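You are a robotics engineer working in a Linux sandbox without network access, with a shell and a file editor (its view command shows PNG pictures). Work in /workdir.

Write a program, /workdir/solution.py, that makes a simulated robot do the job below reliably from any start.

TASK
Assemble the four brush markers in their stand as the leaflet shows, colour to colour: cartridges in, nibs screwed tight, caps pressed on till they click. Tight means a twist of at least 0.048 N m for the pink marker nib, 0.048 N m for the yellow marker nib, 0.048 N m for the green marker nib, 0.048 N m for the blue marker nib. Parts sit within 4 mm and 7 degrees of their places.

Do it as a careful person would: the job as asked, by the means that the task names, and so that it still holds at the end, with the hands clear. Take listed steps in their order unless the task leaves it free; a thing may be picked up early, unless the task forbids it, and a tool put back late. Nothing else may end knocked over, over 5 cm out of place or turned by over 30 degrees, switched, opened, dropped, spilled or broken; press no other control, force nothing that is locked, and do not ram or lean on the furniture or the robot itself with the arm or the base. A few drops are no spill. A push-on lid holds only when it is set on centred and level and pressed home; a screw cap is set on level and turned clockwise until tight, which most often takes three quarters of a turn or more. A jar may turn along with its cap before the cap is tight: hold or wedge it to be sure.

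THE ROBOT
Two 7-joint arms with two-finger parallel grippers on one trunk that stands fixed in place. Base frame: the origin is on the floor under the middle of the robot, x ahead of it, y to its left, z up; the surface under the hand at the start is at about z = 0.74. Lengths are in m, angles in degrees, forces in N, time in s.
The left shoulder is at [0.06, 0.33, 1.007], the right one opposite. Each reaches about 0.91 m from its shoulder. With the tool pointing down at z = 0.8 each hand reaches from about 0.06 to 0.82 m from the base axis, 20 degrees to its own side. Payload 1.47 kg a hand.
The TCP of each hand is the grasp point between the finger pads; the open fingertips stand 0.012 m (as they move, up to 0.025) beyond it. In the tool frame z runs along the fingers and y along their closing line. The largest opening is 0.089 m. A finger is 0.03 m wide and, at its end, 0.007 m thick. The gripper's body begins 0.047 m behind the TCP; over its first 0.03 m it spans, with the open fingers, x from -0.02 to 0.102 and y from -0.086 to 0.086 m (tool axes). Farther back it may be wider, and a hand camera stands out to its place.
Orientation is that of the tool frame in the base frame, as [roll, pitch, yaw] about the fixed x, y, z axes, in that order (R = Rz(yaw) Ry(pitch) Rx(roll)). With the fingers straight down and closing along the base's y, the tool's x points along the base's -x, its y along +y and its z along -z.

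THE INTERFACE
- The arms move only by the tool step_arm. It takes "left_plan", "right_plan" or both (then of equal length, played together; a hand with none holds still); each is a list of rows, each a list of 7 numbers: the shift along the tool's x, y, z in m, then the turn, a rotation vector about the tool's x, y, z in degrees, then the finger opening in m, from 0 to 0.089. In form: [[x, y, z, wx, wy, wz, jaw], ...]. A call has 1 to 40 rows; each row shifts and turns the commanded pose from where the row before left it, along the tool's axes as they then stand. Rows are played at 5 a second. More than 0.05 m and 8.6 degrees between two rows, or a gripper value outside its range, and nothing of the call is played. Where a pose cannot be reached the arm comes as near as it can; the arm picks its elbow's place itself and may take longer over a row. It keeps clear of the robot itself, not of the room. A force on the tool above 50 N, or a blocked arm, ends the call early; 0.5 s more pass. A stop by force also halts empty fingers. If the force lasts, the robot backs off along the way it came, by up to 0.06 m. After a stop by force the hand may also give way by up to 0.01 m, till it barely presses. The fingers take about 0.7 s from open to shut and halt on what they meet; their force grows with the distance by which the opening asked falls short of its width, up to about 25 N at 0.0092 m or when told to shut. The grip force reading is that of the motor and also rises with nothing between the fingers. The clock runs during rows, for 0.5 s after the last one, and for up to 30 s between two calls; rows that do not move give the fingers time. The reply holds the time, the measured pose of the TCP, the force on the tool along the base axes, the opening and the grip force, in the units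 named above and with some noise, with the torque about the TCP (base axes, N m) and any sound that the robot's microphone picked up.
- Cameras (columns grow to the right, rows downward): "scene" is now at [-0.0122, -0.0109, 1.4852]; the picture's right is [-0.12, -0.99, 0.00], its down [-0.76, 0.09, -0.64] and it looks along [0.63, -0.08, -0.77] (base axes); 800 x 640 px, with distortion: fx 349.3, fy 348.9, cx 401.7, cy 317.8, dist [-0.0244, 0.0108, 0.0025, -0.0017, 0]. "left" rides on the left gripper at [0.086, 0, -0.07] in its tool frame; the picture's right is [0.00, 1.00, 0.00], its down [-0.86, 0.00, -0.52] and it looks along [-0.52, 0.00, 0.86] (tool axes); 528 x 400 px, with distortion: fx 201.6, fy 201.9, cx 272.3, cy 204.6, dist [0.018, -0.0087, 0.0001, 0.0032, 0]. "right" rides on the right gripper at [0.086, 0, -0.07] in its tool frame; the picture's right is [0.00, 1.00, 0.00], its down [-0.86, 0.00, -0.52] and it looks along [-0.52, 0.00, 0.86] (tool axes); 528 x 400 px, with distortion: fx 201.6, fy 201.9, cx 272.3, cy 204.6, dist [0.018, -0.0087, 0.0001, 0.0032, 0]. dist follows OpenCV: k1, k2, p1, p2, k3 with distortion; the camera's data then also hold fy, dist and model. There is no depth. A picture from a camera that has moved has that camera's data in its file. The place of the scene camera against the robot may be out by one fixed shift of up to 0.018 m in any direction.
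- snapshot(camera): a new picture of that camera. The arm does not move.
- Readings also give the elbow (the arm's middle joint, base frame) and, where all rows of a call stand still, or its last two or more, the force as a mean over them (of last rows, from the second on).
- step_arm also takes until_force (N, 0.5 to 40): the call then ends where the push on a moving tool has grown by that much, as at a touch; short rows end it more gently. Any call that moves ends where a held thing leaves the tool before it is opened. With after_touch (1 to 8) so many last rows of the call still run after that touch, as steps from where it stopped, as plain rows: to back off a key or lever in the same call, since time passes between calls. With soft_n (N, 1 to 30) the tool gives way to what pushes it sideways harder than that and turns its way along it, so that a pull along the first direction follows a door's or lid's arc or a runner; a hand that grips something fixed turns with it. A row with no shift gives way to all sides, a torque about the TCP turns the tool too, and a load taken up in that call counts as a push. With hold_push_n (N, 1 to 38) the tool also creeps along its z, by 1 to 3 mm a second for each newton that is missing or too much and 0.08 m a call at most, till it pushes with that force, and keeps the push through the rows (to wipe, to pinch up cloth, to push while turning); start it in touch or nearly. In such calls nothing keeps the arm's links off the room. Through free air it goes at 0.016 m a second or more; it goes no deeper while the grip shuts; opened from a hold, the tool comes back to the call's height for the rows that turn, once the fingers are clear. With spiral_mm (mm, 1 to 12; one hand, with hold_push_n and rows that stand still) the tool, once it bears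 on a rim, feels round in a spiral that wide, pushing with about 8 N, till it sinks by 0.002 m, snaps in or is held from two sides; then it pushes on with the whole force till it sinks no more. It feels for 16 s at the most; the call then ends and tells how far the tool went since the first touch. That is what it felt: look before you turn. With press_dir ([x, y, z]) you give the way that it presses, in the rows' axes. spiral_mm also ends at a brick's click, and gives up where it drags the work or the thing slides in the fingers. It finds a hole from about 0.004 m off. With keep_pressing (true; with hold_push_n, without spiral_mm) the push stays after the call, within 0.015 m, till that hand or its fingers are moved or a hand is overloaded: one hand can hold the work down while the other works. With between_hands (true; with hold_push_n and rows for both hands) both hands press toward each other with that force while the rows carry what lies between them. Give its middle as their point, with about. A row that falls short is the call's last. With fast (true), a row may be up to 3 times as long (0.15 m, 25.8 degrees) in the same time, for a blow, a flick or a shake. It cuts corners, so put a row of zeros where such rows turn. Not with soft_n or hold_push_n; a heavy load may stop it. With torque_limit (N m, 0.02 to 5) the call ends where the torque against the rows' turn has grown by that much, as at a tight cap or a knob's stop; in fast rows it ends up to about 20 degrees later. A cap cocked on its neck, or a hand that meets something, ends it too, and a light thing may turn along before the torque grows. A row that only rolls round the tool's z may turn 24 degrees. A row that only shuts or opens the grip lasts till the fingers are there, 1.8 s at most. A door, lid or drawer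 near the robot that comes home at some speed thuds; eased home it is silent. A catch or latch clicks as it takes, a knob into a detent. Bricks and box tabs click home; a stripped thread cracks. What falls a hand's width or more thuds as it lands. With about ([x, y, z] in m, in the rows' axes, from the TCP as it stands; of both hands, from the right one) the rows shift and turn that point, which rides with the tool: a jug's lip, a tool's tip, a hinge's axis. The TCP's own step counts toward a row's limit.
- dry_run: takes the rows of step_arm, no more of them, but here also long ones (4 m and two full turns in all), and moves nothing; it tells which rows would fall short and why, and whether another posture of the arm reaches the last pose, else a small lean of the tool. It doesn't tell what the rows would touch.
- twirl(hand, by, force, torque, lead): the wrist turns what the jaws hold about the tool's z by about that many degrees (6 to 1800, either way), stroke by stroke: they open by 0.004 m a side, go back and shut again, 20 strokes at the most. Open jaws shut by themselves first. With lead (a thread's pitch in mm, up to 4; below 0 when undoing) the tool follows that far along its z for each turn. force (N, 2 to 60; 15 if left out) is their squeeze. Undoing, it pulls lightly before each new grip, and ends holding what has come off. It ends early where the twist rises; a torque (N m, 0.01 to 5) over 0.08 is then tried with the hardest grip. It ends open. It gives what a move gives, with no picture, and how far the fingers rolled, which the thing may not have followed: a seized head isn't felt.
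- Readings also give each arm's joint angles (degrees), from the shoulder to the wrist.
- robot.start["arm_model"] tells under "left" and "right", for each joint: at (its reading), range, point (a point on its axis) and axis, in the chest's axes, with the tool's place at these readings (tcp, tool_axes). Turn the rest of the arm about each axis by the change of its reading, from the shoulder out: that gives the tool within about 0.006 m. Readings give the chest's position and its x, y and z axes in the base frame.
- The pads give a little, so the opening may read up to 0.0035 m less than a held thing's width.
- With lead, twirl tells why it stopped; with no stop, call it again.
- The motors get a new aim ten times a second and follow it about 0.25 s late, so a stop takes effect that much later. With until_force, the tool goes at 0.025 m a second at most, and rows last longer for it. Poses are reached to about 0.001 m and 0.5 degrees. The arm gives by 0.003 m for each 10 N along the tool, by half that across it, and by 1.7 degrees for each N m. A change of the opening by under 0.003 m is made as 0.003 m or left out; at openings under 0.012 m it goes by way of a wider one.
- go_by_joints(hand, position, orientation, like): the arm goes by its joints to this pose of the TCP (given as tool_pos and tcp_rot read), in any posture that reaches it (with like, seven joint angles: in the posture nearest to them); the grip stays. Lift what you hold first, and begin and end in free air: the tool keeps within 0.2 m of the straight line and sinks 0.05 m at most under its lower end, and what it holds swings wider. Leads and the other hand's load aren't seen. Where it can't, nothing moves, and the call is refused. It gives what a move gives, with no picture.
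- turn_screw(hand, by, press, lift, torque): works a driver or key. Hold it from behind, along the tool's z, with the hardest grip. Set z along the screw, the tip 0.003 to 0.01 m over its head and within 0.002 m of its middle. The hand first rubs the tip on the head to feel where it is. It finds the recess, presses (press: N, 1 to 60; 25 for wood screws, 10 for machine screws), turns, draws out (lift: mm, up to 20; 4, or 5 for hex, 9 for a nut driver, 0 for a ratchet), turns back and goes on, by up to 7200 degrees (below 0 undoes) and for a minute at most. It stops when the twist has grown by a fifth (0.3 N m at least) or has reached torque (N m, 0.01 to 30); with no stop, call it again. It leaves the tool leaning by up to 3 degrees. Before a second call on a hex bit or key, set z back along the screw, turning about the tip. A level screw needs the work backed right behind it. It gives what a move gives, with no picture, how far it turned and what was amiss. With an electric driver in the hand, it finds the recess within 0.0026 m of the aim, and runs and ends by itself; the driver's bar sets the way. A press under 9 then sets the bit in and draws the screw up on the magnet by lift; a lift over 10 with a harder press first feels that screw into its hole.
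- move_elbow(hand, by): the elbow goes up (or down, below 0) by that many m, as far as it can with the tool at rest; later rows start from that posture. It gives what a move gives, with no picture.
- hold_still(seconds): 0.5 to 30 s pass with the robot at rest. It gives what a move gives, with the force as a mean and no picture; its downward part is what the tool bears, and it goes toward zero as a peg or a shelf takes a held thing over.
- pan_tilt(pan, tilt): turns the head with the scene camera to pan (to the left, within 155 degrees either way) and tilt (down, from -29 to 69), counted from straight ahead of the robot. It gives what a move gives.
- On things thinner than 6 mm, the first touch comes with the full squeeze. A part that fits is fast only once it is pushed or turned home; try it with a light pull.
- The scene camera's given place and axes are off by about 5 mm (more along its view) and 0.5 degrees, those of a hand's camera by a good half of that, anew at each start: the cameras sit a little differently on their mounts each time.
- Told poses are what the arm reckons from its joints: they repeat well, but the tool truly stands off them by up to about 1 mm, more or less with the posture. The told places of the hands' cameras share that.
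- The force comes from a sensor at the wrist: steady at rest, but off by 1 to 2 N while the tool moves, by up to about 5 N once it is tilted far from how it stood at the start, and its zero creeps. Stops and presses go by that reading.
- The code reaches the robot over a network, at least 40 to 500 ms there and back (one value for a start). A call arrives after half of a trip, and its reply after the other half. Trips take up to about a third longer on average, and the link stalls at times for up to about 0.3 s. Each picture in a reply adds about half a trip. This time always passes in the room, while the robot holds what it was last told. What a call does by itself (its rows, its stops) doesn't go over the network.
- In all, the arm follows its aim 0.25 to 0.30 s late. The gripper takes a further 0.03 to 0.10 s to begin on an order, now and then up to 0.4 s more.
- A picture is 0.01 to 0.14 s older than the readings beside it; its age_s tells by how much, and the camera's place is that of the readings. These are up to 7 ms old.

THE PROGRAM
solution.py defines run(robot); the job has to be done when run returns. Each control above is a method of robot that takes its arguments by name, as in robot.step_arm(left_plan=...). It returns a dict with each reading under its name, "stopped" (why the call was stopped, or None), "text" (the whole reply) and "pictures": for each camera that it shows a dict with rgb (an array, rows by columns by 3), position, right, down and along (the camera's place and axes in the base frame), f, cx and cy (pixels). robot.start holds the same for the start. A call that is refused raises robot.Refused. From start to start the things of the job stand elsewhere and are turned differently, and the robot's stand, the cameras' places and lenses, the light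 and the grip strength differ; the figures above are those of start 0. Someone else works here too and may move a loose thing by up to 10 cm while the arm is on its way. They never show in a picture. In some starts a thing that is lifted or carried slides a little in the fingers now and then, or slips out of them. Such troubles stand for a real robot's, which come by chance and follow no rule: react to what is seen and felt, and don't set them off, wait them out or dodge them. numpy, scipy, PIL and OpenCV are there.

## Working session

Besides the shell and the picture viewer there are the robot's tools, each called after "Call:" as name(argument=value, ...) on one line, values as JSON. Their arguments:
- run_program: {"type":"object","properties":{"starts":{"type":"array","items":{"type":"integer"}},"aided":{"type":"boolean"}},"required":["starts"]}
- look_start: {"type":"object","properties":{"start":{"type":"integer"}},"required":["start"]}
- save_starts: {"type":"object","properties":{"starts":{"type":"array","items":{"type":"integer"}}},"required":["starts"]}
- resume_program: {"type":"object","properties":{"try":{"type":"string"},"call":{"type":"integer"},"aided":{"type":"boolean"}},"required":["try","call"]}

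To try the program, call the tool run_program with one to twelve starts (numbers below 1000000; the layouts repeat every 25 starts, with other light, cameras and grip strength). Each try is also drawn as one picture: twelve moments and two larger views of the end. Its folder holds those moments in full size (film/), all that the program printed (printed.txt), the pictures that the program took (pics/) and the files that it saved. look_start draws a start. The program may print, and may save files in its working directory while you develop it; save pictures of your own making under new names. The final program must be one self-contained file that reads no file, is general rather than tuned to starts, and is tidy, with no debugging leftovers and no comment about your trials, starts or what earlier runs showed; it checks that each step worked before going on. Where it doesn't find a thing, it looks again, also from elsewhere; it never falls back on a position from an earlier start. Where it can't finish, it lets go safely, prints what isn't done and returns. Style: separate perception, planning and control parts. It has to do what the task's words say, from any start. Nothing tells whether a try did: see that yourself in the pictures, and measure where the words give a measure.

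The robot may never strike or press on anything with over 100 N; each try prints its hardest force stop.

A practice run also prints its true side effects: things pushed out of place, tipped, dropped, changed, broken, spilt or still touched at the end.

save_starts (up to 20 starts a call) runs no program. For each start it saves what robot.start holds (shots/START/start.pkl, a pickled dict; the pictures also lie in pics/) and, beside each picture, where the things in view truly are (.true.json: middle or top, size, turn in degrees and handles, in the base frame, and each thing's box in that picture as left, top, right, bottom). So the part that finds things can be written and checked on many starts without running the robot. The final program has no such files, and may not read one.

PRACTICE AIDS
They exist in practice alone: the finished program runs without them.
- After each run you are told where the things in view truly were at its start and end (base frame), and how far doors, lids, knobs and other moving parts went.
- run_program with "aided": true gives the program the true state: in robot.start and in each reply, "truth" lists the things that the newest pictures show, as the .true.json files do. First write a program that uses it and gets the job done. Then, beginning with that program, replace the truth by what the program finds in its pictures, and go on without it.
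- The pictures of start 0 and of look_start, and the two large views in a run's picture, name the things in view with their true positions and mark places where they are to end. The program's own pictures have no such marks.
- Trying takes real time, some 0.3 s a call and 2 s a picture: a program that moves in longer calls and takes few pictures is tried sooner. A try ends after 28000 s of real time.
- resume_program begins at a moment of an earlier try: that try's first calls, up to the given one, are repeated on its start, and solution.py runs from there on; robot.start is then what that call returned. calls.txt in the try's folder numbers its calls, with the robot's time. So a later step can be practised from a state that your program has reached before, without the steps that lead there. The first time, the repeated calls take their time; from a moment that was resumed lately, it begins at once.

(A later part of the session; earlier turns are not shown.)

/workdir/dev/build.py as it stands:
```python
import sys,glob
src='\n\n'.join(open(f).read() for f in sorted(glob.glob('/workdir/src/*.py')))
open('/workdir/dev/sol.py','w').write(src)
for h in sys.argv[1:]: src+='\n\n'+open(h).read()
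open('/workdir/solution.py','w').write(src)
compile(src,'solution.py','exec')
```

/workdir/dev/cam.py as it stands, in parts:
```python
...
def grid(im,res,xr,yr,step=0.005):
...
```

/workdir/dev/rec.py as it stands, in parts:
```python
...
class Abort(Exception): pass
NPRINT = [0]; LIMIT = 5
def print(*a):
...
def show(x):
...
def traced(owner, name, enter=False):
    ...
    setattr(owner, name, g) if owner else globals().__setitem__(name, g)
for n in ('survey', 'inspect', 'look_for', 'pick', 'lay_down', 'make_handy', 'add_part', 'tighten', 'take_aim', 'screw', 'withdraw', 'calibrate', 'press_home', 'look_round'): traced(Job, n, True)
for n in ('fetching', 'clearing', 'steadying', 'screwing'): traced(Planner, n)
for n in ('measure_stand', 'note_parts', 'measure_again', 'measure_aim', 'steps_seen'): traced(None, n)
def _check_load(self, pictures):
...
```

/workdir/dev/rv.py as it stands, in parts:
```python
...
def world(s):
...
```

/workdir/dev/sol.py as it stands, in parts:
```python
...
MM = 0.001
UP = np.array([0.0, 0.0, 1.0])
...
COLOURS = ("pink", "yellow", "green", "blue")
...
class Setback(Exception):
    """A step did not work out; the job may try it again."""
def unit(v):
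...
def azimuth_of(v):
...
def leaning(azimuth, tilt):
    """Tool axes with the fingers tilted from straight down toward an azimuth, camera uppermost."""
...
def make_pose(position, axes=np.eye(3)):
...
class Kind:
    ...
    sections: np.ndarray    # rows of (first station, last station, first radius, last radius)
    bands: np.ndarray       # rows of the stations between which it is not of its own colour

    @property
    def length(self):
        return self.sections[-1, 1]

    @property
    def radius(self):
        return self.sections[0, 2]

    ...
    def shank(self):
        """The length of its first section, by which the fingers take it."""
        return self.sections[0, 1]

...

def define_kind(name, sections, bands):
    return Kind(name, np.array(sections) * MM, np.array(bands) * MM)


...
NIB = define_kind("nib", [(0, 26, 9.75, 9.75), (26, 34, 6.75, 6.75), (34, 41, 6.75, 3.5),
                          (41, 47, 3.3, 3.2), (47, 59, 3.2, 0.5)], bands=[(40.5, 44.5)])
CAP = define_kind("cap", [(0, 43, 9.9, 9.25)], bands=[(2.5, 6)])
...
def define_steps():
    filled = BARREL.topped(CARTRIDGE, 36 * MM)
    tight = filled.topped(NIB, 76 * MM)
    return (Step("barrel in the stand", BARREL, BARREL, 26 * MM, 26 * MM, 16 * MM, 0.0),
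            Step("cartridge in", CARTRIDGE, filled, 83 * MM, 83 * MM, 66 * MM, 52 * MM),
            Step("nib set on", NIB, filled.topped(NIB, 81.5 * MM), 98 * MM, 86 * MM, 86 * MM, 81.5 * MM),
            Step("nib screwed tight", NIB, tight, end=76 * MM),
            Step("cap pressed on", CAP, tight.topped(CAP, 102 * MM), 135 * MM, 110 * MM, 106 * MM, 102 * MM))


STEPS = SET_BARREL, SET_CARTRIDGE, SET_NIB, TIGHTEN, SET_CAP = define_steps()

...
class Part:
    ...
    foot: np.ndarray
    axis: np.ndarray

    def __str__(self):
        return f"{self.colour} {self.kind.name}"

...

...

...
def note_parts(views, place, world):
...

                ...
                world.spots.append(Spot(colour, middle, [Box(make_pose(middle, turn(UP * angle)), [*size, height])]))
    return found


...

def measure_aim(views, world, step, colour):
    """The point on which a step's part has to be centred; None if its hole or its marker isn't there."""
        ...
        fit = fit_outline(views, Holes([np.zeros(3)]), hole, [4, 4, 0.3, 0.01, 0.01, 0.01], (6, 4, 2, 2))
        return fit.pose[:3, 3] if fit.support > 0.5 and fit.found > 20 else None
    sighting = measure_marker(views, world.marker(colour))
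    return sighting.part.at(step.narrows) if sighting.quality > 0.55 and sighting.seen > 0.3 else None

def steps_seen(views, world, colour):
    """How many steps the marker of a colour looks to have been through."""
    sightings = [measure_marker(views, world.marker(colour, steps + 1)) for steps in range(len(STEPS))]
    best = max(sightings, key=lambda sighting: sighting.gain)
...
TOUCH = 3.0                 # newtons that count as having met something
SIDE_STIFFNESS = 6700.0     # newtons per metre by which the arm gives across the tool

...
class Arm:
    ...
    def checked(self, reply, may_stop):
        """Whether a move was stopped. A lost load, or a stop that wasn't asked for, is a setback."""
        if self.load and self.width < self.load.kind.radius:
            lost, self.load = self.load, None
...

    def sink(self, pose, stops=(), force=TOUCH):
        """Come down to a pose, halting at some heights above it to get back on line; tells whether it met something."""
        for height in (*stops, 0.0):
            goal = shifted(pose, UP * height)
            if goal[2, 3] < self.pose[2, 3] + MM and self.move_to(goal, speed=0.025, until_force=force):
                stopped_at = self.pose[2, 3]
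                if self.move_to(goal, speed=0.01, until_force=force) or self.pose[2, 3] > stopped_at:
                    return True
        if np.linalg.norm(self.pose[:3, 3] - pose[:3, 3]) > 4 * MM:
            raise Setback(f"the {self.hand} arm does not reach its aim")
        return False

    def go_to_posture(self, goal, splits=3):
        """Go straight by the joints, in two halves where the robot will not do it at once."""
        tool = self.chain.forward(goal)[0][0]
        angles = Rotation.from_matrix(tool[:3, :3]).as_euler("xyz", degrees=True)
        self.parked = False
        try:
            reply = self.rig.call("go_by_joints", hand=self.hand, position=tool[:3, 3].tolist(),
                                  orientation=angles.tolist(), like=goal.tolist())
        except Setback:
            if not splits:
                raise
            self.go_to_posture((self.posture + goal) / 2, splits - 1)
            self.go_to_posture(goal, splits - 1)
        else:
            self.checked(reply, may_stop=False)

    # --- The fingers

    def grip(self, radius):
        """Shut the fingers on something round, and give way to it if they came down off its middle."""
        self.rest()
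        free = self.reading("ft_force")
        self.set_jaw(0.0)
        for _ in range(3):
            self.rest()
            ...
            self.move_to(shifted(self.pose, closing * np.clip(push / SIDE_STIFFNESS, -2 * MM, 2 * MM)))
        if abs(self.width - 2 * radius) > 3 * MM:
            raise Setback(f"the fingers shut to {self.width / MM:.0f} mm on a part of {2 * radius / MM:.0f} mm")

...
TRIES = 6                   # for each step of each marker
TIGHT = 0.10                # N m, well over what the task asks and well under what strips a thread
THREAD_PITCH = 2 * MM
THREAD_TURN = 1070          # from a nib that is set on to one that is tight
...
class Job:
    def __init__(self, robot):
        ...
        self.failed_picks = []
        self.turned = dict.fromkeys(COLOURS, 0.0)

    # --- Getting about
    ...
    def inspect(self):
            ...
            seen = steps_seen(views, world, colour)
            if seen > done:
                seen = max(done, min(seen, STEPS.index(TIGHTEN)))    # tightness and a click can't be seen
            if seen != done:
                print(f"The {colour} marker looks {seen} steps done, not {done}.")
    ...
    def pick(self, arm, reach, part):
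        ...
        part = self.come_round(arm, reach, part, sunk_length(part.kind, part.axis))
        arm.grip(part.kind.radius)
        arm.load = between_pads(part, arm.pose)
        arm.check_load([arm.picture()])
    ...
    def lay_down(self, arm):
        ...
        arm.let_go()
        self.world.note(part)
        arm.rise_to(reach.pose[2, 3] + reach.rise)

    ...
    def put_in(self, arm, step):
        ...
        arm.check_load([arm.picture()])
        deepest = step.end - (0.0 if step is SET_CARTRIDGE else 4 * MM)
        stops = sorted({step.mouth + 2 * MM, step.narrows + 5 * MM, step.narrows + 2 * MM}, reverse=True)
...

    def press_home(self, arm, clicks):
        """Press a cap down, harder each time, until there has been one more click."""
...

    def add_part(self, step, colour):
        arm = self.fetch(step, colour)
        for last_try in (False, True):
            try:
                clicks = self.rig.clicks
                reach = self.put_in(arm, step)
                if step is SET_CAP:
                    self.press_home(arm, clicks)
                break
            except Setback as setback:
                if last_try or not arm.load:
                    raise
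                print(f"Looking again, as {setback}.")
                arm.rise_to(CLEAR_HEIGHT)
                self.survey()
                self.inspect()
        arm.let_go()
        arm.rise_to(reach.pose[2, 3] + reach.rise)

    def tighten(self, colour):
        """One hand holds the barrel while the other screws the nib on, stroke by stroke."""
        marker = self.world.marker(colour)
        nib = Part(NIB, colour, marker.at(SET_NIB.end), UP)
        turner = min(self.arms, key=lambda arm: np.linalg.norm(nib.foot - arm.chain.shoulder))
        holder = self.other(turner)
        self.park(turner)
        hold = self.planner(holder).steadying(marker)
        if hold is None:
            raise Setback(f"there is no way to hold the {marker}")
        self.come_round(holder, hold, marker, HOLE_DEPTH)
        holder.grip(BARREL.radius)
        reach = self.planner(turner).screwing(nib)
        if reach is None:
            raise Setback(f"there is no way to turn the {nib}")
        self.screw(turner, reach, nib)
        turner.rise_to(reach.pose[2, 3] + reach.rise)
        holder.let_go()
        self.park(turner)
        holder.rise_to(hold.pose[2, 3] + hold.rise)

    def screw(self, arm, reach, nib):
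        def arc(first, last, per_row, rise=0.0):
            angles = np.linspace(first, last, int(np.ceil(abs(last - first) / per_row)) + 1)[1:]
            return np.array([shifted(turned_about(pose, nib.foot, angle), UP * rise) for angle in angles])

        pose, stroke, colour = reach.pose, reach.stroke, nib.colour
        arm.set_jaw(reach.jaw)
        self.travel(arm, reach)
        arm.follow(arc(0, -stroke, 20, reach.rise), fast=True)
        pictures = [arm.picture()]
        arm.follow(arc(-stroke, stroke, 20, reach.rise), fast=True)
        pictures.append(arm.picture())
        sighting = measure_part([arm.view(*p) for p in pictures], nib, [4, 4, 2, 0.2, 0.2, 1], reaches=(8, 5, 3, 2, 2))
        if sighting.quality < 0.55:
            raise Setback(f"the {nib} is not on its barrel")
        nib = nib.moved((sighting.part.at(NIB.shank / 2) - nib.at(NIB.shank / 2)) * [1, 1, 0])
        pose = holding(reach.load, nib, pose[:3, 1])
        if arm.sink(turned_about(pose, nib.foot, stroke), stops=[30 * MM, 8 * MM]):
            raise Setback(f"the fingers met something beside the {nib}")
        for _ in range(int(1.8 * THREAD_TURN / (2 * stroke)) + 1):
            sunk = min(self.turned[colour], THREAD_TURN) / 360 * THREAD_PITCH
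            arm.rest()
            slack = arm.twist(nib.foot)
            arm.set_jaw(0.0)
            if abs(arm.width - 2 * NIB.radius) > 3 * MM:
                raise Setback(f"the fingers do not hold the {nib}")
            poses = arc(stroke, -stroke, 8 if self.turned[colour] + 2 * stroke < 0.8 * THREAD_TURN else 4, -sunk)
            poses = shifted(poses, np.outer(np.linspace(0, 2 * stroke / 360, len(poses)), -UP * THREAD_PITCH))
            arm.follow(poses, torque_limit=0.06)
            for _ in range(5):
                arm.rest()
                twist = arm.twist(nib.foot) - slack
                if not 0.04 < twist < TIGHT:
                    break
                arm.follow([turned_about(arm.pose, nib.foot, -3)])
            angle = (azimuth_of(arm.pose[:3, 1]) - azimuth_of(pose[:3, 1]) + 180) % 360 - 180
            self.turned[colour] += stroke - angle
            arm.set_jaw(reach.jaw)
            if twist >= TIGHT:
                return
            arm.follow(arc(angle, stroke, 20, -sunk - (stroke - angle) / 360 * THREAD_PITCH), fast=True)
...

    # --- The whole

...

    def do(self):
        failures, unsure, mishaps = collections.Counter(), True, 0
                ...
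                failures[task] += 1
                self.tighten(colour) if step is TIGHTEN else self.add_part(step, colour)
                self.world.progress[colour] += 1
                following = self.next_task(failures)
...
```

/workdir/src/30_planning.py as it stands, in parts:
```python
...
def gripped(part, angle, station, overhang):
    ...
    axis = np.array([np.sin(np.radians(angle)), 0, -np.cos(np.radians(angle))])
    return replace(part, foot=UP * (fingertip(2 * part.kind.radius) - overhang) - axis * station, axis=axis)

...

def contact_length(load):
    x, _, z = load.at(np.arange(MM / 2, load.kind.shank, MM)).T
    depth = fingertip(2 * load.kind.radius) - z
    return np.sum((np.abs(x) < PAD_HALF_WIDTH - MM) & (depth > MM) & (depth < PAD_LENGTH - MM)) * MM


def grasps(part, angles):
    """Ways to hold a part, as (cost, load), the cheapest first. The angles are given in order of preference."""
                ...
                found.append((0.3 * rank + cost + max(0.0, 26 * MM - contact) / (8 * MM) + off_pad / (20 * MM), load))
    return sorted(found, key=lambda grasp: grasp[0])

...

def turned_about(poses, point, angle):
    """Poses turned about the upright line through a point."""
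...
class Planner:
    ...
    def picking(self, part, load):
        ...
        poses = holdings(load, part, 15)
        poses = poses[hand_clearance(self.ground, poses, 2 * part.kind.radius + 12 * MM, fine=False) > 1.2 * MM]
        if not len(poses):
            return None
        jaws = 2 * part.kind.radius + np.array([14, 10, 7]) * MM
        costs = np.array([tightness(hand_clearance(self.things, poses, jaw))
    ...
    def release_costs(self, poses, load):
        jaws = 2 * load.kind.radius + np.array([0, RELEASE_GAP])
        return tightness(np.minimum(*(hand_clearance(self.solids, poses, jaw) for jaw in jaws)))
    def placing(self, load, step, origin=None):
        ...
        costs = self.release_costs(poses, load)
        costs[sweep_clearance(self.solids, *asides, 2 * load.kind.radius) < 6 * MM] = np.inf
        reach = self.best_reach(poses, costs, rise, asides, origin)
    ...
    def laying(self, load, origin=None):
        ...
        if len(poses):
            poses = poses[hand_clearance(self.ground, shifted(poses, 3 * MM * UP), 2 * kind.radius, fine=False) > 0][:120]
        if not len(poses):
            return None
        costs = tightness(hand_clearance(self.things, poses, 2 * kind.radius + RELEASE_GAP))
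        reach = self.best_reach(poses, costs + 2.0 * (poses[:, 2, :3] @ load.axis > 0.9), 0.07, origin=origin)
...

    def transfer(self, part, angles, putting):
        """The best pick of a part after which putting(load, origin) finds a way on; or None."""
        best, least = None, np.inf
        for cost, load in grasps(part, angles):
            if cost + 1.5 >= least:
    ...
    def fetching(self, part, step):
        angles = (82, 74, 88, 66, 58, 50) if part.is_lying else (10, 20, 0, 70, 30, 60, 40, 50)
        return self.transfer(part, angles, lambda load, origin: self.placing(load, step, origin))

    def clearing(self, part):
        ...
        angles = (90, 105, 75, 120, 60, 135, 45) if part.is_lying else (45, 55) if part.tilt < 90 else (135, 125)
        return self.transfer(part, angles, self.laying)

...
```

```bash
cd /workdir && cat > dev/e1.py <<'E'
import sys; sys.path.insert(0,'/workdir/dev')
from sub import sub, between
# ---- model
sub('m','''    bands: np.ndarray       # rows of the stations between which it is not of its own colour
''','''    bands: np.ndarray       # rows of the stations between which it is not of its own colour
    handles: int = 1        # by how many of its sections, counted from the foot, the fingers can take it
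''','''        """The length of its first section, by which the fingers take it."""
''','''        """The length of its first section."""
''','''def define_kind(name, sections, bands):
    return Kind(name, np.array(sections) * MM, np.array(bands) * MM)''','''def define_kind(name, sections, bands, handles=1):
    return Kind(name, np.array(sections) * MM, np.array(bands) * MM, handles)''',
'''(47, 59, 3.2, 0.5)], bands=[(40.5, 44.5)])''','''(47, 59, 3.2, 0.5)], bands=[(40.5, 44.5)], handles=2)''',
'''    tight = filled.topped(NIB, 76 * MM)
''','''    tight = filled.topped(NIB, 76 * MM)
    capped = tight.topped(CAP, 102 * MM)
''',
'''            Step("cap pressed on", CAP, tight.topped(CAP, 102 * MM), 135 * MM, 110 * MM, 106 * MM, 102 * MM))''',
'''            Step("cap set on", CAP, capped, 135 * MM, 110 * MM, 106 * MM, 102 * MM),
            Step("cap pressed home", CAP, capped, end=102 * MM))''',
'''STEPS = SET_BARREL, SET_CARTRIDGE, SET_NIB, TIGHTEN, SET_CAP = define_steps()''','''STEPS = SET_BARREL, SET_CARTRIDGE, SET_NIB, TIGHTEN, SET_CAP, PRESS_CAP = define_steps()''',
'''    axis: np.ndarray

    def __str__''','''    axis: np.ndarray
    handle: int = 0     # the section by which the fingers take it

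    def __str__''',
'''    @property
    def tilt(self):''','''    @property
    def width(self):
        """The opening of the fingers that hold it."""
        return 2 * self.kind.sections[self.handle, 2]

    @property
    def tilt(self):''')
# ---- planning
sub('p','''    return replace(part, foot=UP * (fingertip(2 * part.kind.radius) - overhang) - axis * station, axis=axis)''',
'''    return replace(part, foot=UP * (fingertip(part.width) - overhang) - axis * station, axis=axis)''')
between('p','def contact_length(load):','def turned_about(','''def contact_lengths(load):
    """How much of each section of a load lies between the pads."""
    stations = np.arange(MM / 2, load.kind.length, MM)
    x, _, z = load.at(stations).T
    depth = fingertip(load.width) - z
    between = (np.abs(x) < PAD_HALF_WIDTH - MM) & (depth > MM) & (depth < PAD_LENGTH - MM)
    return [np.sum(between & (stations > first) & (stations < last)) * MM for first, last, _, _ in load.kind.sections]


def grasps(part, angles):
    """Ways to hold a part by its shank, as (cost, load), the cheapest first. The angles are in order of preference."""
    radius, found = part.kind.radius, []
    overhangs = [(0.52 * radius, 0), (0.38 * radius, 0.7), (0.25 * radius, 1.8)] if part.is_lying else [(9 * MM, 0)]
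    for (rank, angle), (overhang, cost) in itertools.product(enumerate(angles), overhangs):
        for station in np.arange(0, part.kind.shank + 8 * MM, 4 * MM):
            load = gripped(part, angle, station, overhang)
            contact = contact_length(load)
            if contact > 9 * MM:
                off_pad = max(0.0, 12 * MM - station) + max(0.0, station - part.kind.shank + 6 * MM)
                found.append((0.3 * rank + cost + max(0.0, 26 * MM - contact) / (8 * MM) + off_pad / (20 * MM), load))
    return sorted(found, key=lambda grasp: grasp[0])


def neck_grasps(part):
    """Such ways for a lying part's neck, just beyond its shank. They are good enough to move it aside."""
    station = part.kind.shank + PAD_HALF_WIDTH + 2 * MM
    overhangs = (4.5 * MM, 3 * MM) if part.is_lying and part.kind.handles > 1 else ()
    return [(4.0 + rank, gripped(replace(part, handle=1), 90, station, overhang)) for rank, overhang in enumerate(overhangs)]


def lookouts(poses):
    """From a load that hangs over its place: two poses, drawn back and to either side, that show the place.

    The more the hand is tilted, the more of the place the fingers would hide.
    """
    across, tilted = unit(poses[..., :3, 1] * [1, 1, 0]), 1 - poses[..., 2:3, 2] ** 2
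    back = (30 + 60 * tilted) * MM * np.cross(across, UP)
    return [shifted(poses, side * (45 + 25 * tilted) * MM * across + back) for side in (-1, 1)]


''')
between('p','def contact_lengths(load):','def grasps(','''def contact_length(load):
    x, _, z = load.at(np.arange(MM / 2, load.kind.shank, MM)).T
    depth = fingertip(load.width) - z
    return np.sum((np.abs(x) < PAD_HALF_WIDTH - MM) & (depth > MM) & (depth < PAD_LENGTH - MM)) * MM


''')
sub('p','''poses, 2 * part.kind.radius + 12 * MM, fine=False)''','''poses, load.width + 12 * MM, fine=False)''',
'''jaws = 2 * part.kind.radius + np.array([14, 10, 7]) * MM''','''jaws = load.width + np.array([14, 10, 7]) * MM''',
'''        jaws = 2 * load.kind.radius + np.array([0, RELEASE_GAP])''','''        jaws = load.width + np.array([0, RELEASE_GAP])''',
'''*asides, 2 * load.kind.radius) < 6''','''*asides, load.width) < 6''',
'''shifted(poses, 3 * MM * UP), 2 * kind.radius, fine=False)''','''shifted(poses, 3 * MM * UP), load.width, fine=False)''',
'''poses, 2 * kind.radius + RELEASE_GAP))''','''poses, load.width + RELEASE_GAP))''',
'''    def transfer(self, part, angles, putting):
        """The best pick of a part after which putting(load, origin) finds a way on; or None."""
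        best, least = None, np.inf
        for cost, load in grasps(part, angles):''','''    def transfer(self, part, ways, putting):
        """The best pick of a part in one of some ways after which putting(load, origin) finds a way on; or None."""
        best, least = None, np.inf
        for cost, load in sorted(ways, key=lambda way: way[0]):''',
'''    return sorted(found, key=lambda grasp: grasp[0])''','''    return found''',
'''as (cost, load), the cheapest first. The angles are in order''','''as (cost, load). The angles are given in order''',
'''self.transfer(part, angles, lambda load''','''self.transfer(part, grasps(part, angles), lambda load''',
'''self.transfer(part, angles, self.laying)''','''self.transfer(part, grasps(part, angles) + neck_grasps(part), self.laying)''')
s=open('/workdir/src/30_planning.py').read()
s+='''
    def pressing(self, marker):
        """A reach that sets the shut fingertips on top of a marker; the hand leans where it must."""
        top = marker.at(marker.kind.length)
        tilts, azimuths = (grid.ravel() for grid in np.meshgrid([0, 8, 16, 24], np.arange(0, 360, 20)))
        axes = leaning(azimuths, tilts)
        poses = make_pose(top - axes[:, :, 2] * fingertip(0.0) + UP * np.sin(np.radians(tilts))[:, None] * 9 * MM, axes)
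        room = hand_clearance(self.solids, shifted(poses, 8 * MM * UP), 0.0)
        reach = self.best_reach(poses, tilts / 4 + tightness(room), 0.05)
        return reach and replace(reach, jaw=0.0)
'''
open('/workdir/src/30_planning.py','w').write(s)
# ---- control
sub('c','''SIDE_STIFFNESS =''','''LEG = 40                    # degrees of a joint in one call; the robot does not take longer ways straight
SIDE_STIFFNESS =''')
between('c','    def sink(self','    # --- The fingers','''    def sink(self, pose, stops=(), force=TOUCH):
        """Come down to a pose, halting at some heights above it to get back on line; tells whether it met something."""
        for height in (*stops, 0.0):
            goal, free = shifted(pose, UP * height), self.reading("ft_force")[2]
            if goal[2, 3] < self.pose[2, 3] + MM and self.move_to(goal, speed=0.025, until_force=force):
                stopped_at = self.pose[2, 3]
                if (self.move_to(goal, speed=0.01, until_force=force) or self.pose[2, 3] > stopped_at
                        or self.reading("ft_force")[2] - free > force / 2):
                    return True
        if np.linalg.norm(self.pose[:3, 3] - pose[:3, 3]) > 4 * MM:
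            raise Setback(f"the {self.hand} arm does not reach its aim")
        return False

    def go_to_posture(self, goal):
        """Go straight by the joints, in short legs."""
        start, self.parked = self.posture, False
        count = int(np.abs(goal - start).max() / LEG) + 1
        for share in np.arange(1, count + 1) / count:
            self.go_by_joints(start + share * (goal - start))

    def go_by_joints(self, goal, splits=2):
        """One leg, or two halves of it where the robot will not do it at once."""
        tool = self.chain.forward(goal)[0][0]
        angles = Rotation.from_matrix(tool[:3, :3]).as_euler("xyz", degrees=True)
        try:
            reply = self.rig.call("go_by_joints", hand=self.hand, position=tool[:3, 3].tolist(),
                                  orientation=angles.tolist(), like=goal.tolist())
        except Setback:
            if not splits:
                raise
            self.go_by_joints((self.posture + goal) / 2, splits - 1)
            self.go_by_joints(goal, splits - 1)
        else:
            self.checked(reply, may_stop=False)

''')
sub('c','''    def grip(self, radius):
        """Shut the fingers on something round,''','''    def grip(self, width):
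        """Shut the fingers on something round,''',
'''        if abs(self.width - 2 * radius) > 3 * MM:
            raise Setback(f"the fingers shut to {self.width / MM:.0f} mm on a part of {2 * radius / MM:.0f} mm")''',
'''        if abs(self.width - width) > 3 * MM:
            raise Setback(f"the fingers shut to {self.width / MM:.0f} mm on a part of {width / MM:.0f} mm")''',
'''self.width < self.load.kind.radius:''','''self.width < self.load.width / 2:''')
# ---- perception
sub('v','''        return fit.pose[:3, 3] if fit.support > 0.5 and fit.found > 20 else None
''','''        if fit.support > 0.5 and fit.found > 20:
            return fit.pose[:3, 3]
        stand = measure_stand(views, world.stand) if fit.expected < 20 else None
        return stand and stand.hole(colour)
''','''    """How many steps the marker of a colour looks to have been through."""
    sightings = [measure_marker(views, world.marker(colour, steps + 1)) for steps in range(len(STEPS))]''',
'''    """How many steps the marker of a colour looks to have been through; the last one does not show."""
    sightings = [measure_marker(views, world.marker(colour, steps)) for steps in range(1, len(STEPS))]''')
# ---- job
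sub('j','''TIGHT = 0.10                # N m, well over what the task asks and well under what strips a thread
''','''SNUG = 0.06                 # N m: a little over what the task asks
TIGHT = 0.14                # N m: the nib is at the end of its thread, which bears much more
''','''        self.turned = dict.fromkeys(COLOURS, 0.0)
''','''        self.turned = dict.fromkeys(COLOURS, 0.0)   # how far each nib has been screwed on
        self.clicked = set()                        # the colours of the caps that were heard to go home
''','''            if seen > done:
                seen = max(done, min(seen, STEPS.index(TIGHTEN)))    # tightness and a click can't be seen
            if seen != done:''','''            if seen > done and STEPS[seen - 1] is TIGHTEN:
                seen -= 1       # tightness has to be felt
            if seen != min(done, STEPS.index(PRESS_CAP)):''',
'''        arm.grip(part.kind.radius)
        arm.load = between_pads(part, arm.pose)''','''        arm.grip(reach.load.width)
        arm.load = between_pads(replace(part, handle=reach.load.handle), arm.pose)''',
'''        self.world.note(part)
        arm.rise_to(reach''','''        self.world.note(replace(part, handle=0))
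        arm.rise_to(reach''',
'''(0.0 if step is SET_CARTRIDGE else 4 * MM)''','''(0.0 if step is SET_CARTRIDGE else 9 * MM)''',
'''holder.grip(BARREL.radius)''','''holder.grip(marker.width)''')
between('j','    def press_home(self','    def tighten(self','''    def add_part(self, step, colour):
        arm = self.fetch(step, colour)
        clicks = self.rig.clicks
        try:
            reach = self.put_in(arm, step)
        except Setback as setback:
            if not arm.load:
                raise
            print(f"Looking again, as {setback}.")
            arm.rise_to(CLEAR_HEIGHT)
            self.survey()
            self.inspect()
            reach = self.put_in(arm, step)
        arm.load = None
        self.turned[colour] *= step is not SET_NIB
        if step is SET_CAP:
            self.press(arm, colour, clicks, (10, 14))
        arm.let_go()
        arm.rise_to(reach.pose[2, 3] + reach.rise)

    def press(self, arm, colour, clicks, forces):
        """Press a cap down, harder each time, until there are more clicks than there were."""
        for force in forces:
            if self.rig.clicks == clicks:
                arm.move_to(shifted(arm.pose, -12 * MM * UP), speed=0.005, until_force=force)
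        if self.rig.clicks > clicks:
            self.clicked.add(colour)
        else:
            self.clicked.discard(colour)

    def press_home(self, colour):
        """Press a cap that has not clicked yet from above, with the shut fingertips."""
        marker = self.world.marker(colour)
        for arm in () if colour in self.clicked else self.arms_for(marker.foot):
            reach = self.planner(arm).pressing(marker)
            if reach:
                arm.set_jaw(reach.jaw)
                self.travel(arm, reach)
                clicks = self.rig.clicks
                if arm.sink(shifted(reach.pose, -6 * MM * UP), stops=[18 * MM]):
                    self.press(arm, colour, clicks, (12, 22, 32))
                arm.rise_to(reach.pose[2, 3] + reach.rise)
                break
        if colour not in self.clicked:
            raise Setback(f"the {colour} cap does not click")

''')
between('j','    def screw(self','    # --- The whole','''    def screw(self, arm, reach, nib):
        def arc(first, last, per_row):
            """Poses round the nib that follow it down as far as it has been screwed."""
            angles = np.linspace(first, last, int(np.ceil(abs(last - first) / per_row)) + 1)[1:]
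            sunk = min(self.turned[nib.colour], THREAD_TURN) / 360 * THREAD_PITCH
            return np.array([shifted(turned_about(pose, nib.foot, angle), -UP * sunk) for angle in angles])

        def angle_now():
            return (azimuth_of(arm.pose[:3, 1]) - azimuth_of(pose[:3, 1]) + 180) % 360 - 180

        stroke, pictures = reach.stroke, []
        pose = shifted(reach.pose, UP * reach.rise)
        arm.set_jaw(reach.jaw)
        self.travel(arm, reach)
        for first, last in ((0, -stroke), (-stroke, stroke)):
            arm.follow(arc(first, last, 20), fast=True)
            pictures.append(arm.picture())
        nib = measure_nib([arm.view(*picture) for picture in pictures], nib)
        pose = holding(reach.load, nib, pose[:3, 1])
        if arm.sink(arc(0, stroke, stroke)[-1], stops=[30 * MM, 8 * MM]):
            raise Setback(f"the fingers met something beside the {nib}")
        for _ in range(int(1.8 * THREAD_TURN / (2 * stroke)) + 1):
            slack = arm.twist(nib.foot)
            arm.set_jaw(0.0)
            if abs(arm.width - nib.width) > 3 * MM:
                raise Setback(f"the fingers do not hold the {nib}")
            poses = arc(stroke, -stroke, 8 if self.turned[nib.colour] + 2 * stroke < 0.9 * THREAD_TURN else 5)
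            lead = np.linspace(0, 2 * stroke / 360 * THREAD_PITCH, len(poses))
            tight = (arm.follow(shifted(poses, -np.outer(lead, UP)), torque_limit=SNUG)
                     and self.turn_home(arm, nib, slack, room=angle_now() + stroke))
            self.turned[nib.colour] += stroke - angle_now()
            twist = arm.twist(nib.foot)
            arm.set_jaw(reach.jaw)
            if tight and twist - arm.twist(nib.foot) > SNUG:
                return
            arm.follow(arc(angle_now(), stroke + 0.1, 20), fast=True)
        raise Setback(f"the {nib} does not get tight")

    @staticmethod
    def turn_home(arm, nib, slack, room):
        """Turn on in small steps, within so many degrees, while the nib drags; tells whether it came to its end."""
        twists = []
        for _ in range(int(room / 2)):
            arm.follow([turned_about(arm.pose, nib.foot, -2)])
            twists.append(arm.twist(nib.foot) - slack)
            if twists[-1] > TIGHT or (len(twists) >= 14 and min(twists[-12:]) > SNUG):
                return True
            if len(twists) >= 4 and max(twists[-2:]) < SNUG / 2:
                break
        return False

''')
sub('v','''def measure_aim(views''','''def measure_nib(views, nib):
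    """A nib on its barrel, seen from above, with its height taken as known; None if it isn't there."""
    sighting = measure_part(views, nib, [4, 4, 2, 0.2, 0.2, 1], reaches=(8, 5, 3, 2, 2))
    shift = sighting.part.at(NIB.shank / 2) - nib.at(NIB.shank / 2)
    return nib.moved(shift * [1, 1, 0]) if sighting.quality > 0.55 else None


def measure_aim(views''')
sub('j','''        nib = measure_nib([arm.view(*picture) for picture in pictures], nib)
''','''        nib = measure_nib([arm.view(*picture) for picture in pictures], nib)
        if nib is None:
            raise Setback("the nib is not on its barrel")
''','''            arm.rise_to(CLEAR_HEIGHT)
        for arm in self.arms:
            if arm.load:''','''            arm.rise_to(CLEAR_HEIGHT)
            if not arm.load:
                self.park(arm)
        for arm in self.arms:
            if arm.load:''',
'''                self.tighten(colour) if step is TIGHTEN else self.add_part(step, colour)
''','''                self.work(step, colour)
''','''    def do(self):''','''    def work(self, step, colour):
        if step is TIGHTEN:
            self.tighten(colour)
        elif step is PRESS_CAP:
            self.press_home(colour)
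        else:
            self.add_part(step, colour)

    def do(self):''')
sub('r','LIMIT = 5','LIMIT = 7',"'screwing'): traced(Planner","'screwing', 'pressing'): traced(Planner","'measure_aim', ","'measure_aim', 'measure_nib', ","'press_home', ","'press_home', 'press', ")
E
python3 dev/e1.py && python3 dev/build.py dev/rec.py && cat dev/pl.py
```

```text
# offline planning test on survey runs
from o1 import *
import pickle
def show(x): return None if x is None else f"c{x.cost:.1f} tilt{angle_between(x.pose[:3,2],-UP):.0f} jaw{x.jaw/MM:.0f} th{angle_between(x.load.axis,-UP):.0f} L{contact_length(x.load)/MM:.0f}"+(f" s{x.stroke}" if x.stroke else '')
def go(r):
    out=[]
    S=views_of(shots(r)); st=pickle.load(open(f'/workdir/runs/{r}/start.pkl','rb')); T={}
    for s in S: T.update(s['T'])
    v=S[0]['view']; W=World(); W.stand=find_stand(v); v=View(S[0]['pic'],shifted(v.pose,true_stand(S)[:3,3]-W.stand.pose[:3,3]),white_balance(S[0]['pic']))
    W.stand=find_stand(v); W.leaflet=find_leaflet(v); W.boards=find_boards(v); W.spots=find_spots(v,W)
    out.append(f"{r} spots {collections.Counter(s.colour for s in W.spots)}")
    ch={h:Chain(st,h) for h in HANDS}; q={h:np.array(S[0]['state'][h+'_joint angles']) for h in HANDS}
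    def P(h,extra=None):
        o='left' if h=='right' else 'right'; return Planner(ch[h],q[h],W,extra or ch[o].solids(q[o],.089))
    W.spots=[]
    for c in COLOURS:
        for k in (BARREL,CARTRIDGE):
            try: W.loose[k,c]=true_standing(T,c,k)
            except KeyError: pass
    L=[s for s in S if s['tag'] in('nibs','far')]
    for a,b in zip(L[::2],L[1::2]):
        V=[a['view'],b['view']]
        for w in V: blank_out_fixtures(w,W)
        for c in COLOURS:
            for g in find_parts(V,c,[NIB,CAP],lambda p:p[1]<W.stand.pose[1,3]+.1):
                if g.seen>.95 and g.quality>.8: W.loose[g.part.kind,c]=rested(g.part,W)
    for step in STEPS:
        line=[]
        for c in COLOURS:
            t=time.time()
            if step is TIGHTEN:
                m=W.marker(c); nib=Part(NIB,c,m.at(SET_NIB.end),UP); tn=min(HANDS,key=lambda h:np.linalg.norm(nib.foot-ch[h].shoulder)); hd='left' if tn=='right' else 'right'
                h=P(hd).steadying(m); x=h and P(tn,ch[hd].solids(h.posture,.0195)).screwing(nib); line.append(f"{show(h)}/{tn[0]} {show(x)} {time.time()-t:.0f}s")
            elif (step.kind,c) in W.loose:
                p=W.loose[step.kind,c]; h='left' if p.middle[1]>0 else 'right'
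                x=P(h).fetching(p,step); line.append(f"{show(x)} {time.time()-t:.0f}s"+('' if x else ' clearing '+str(show(P(h).clearing(p))))); del W.loose[step.kind,c]
            W.progress[c]+=1
        out.append('  '+step.name[:7]+' '+' | '.join(line))
    return '\n'.join(out)
if __name__=='__main__':
    from multiprocessing import Pool
    cv2.setNumThreads(1)
    with Pool(2) as Pl: print('\n'.join(Pl.map(go,sys.argv[1:])))
```

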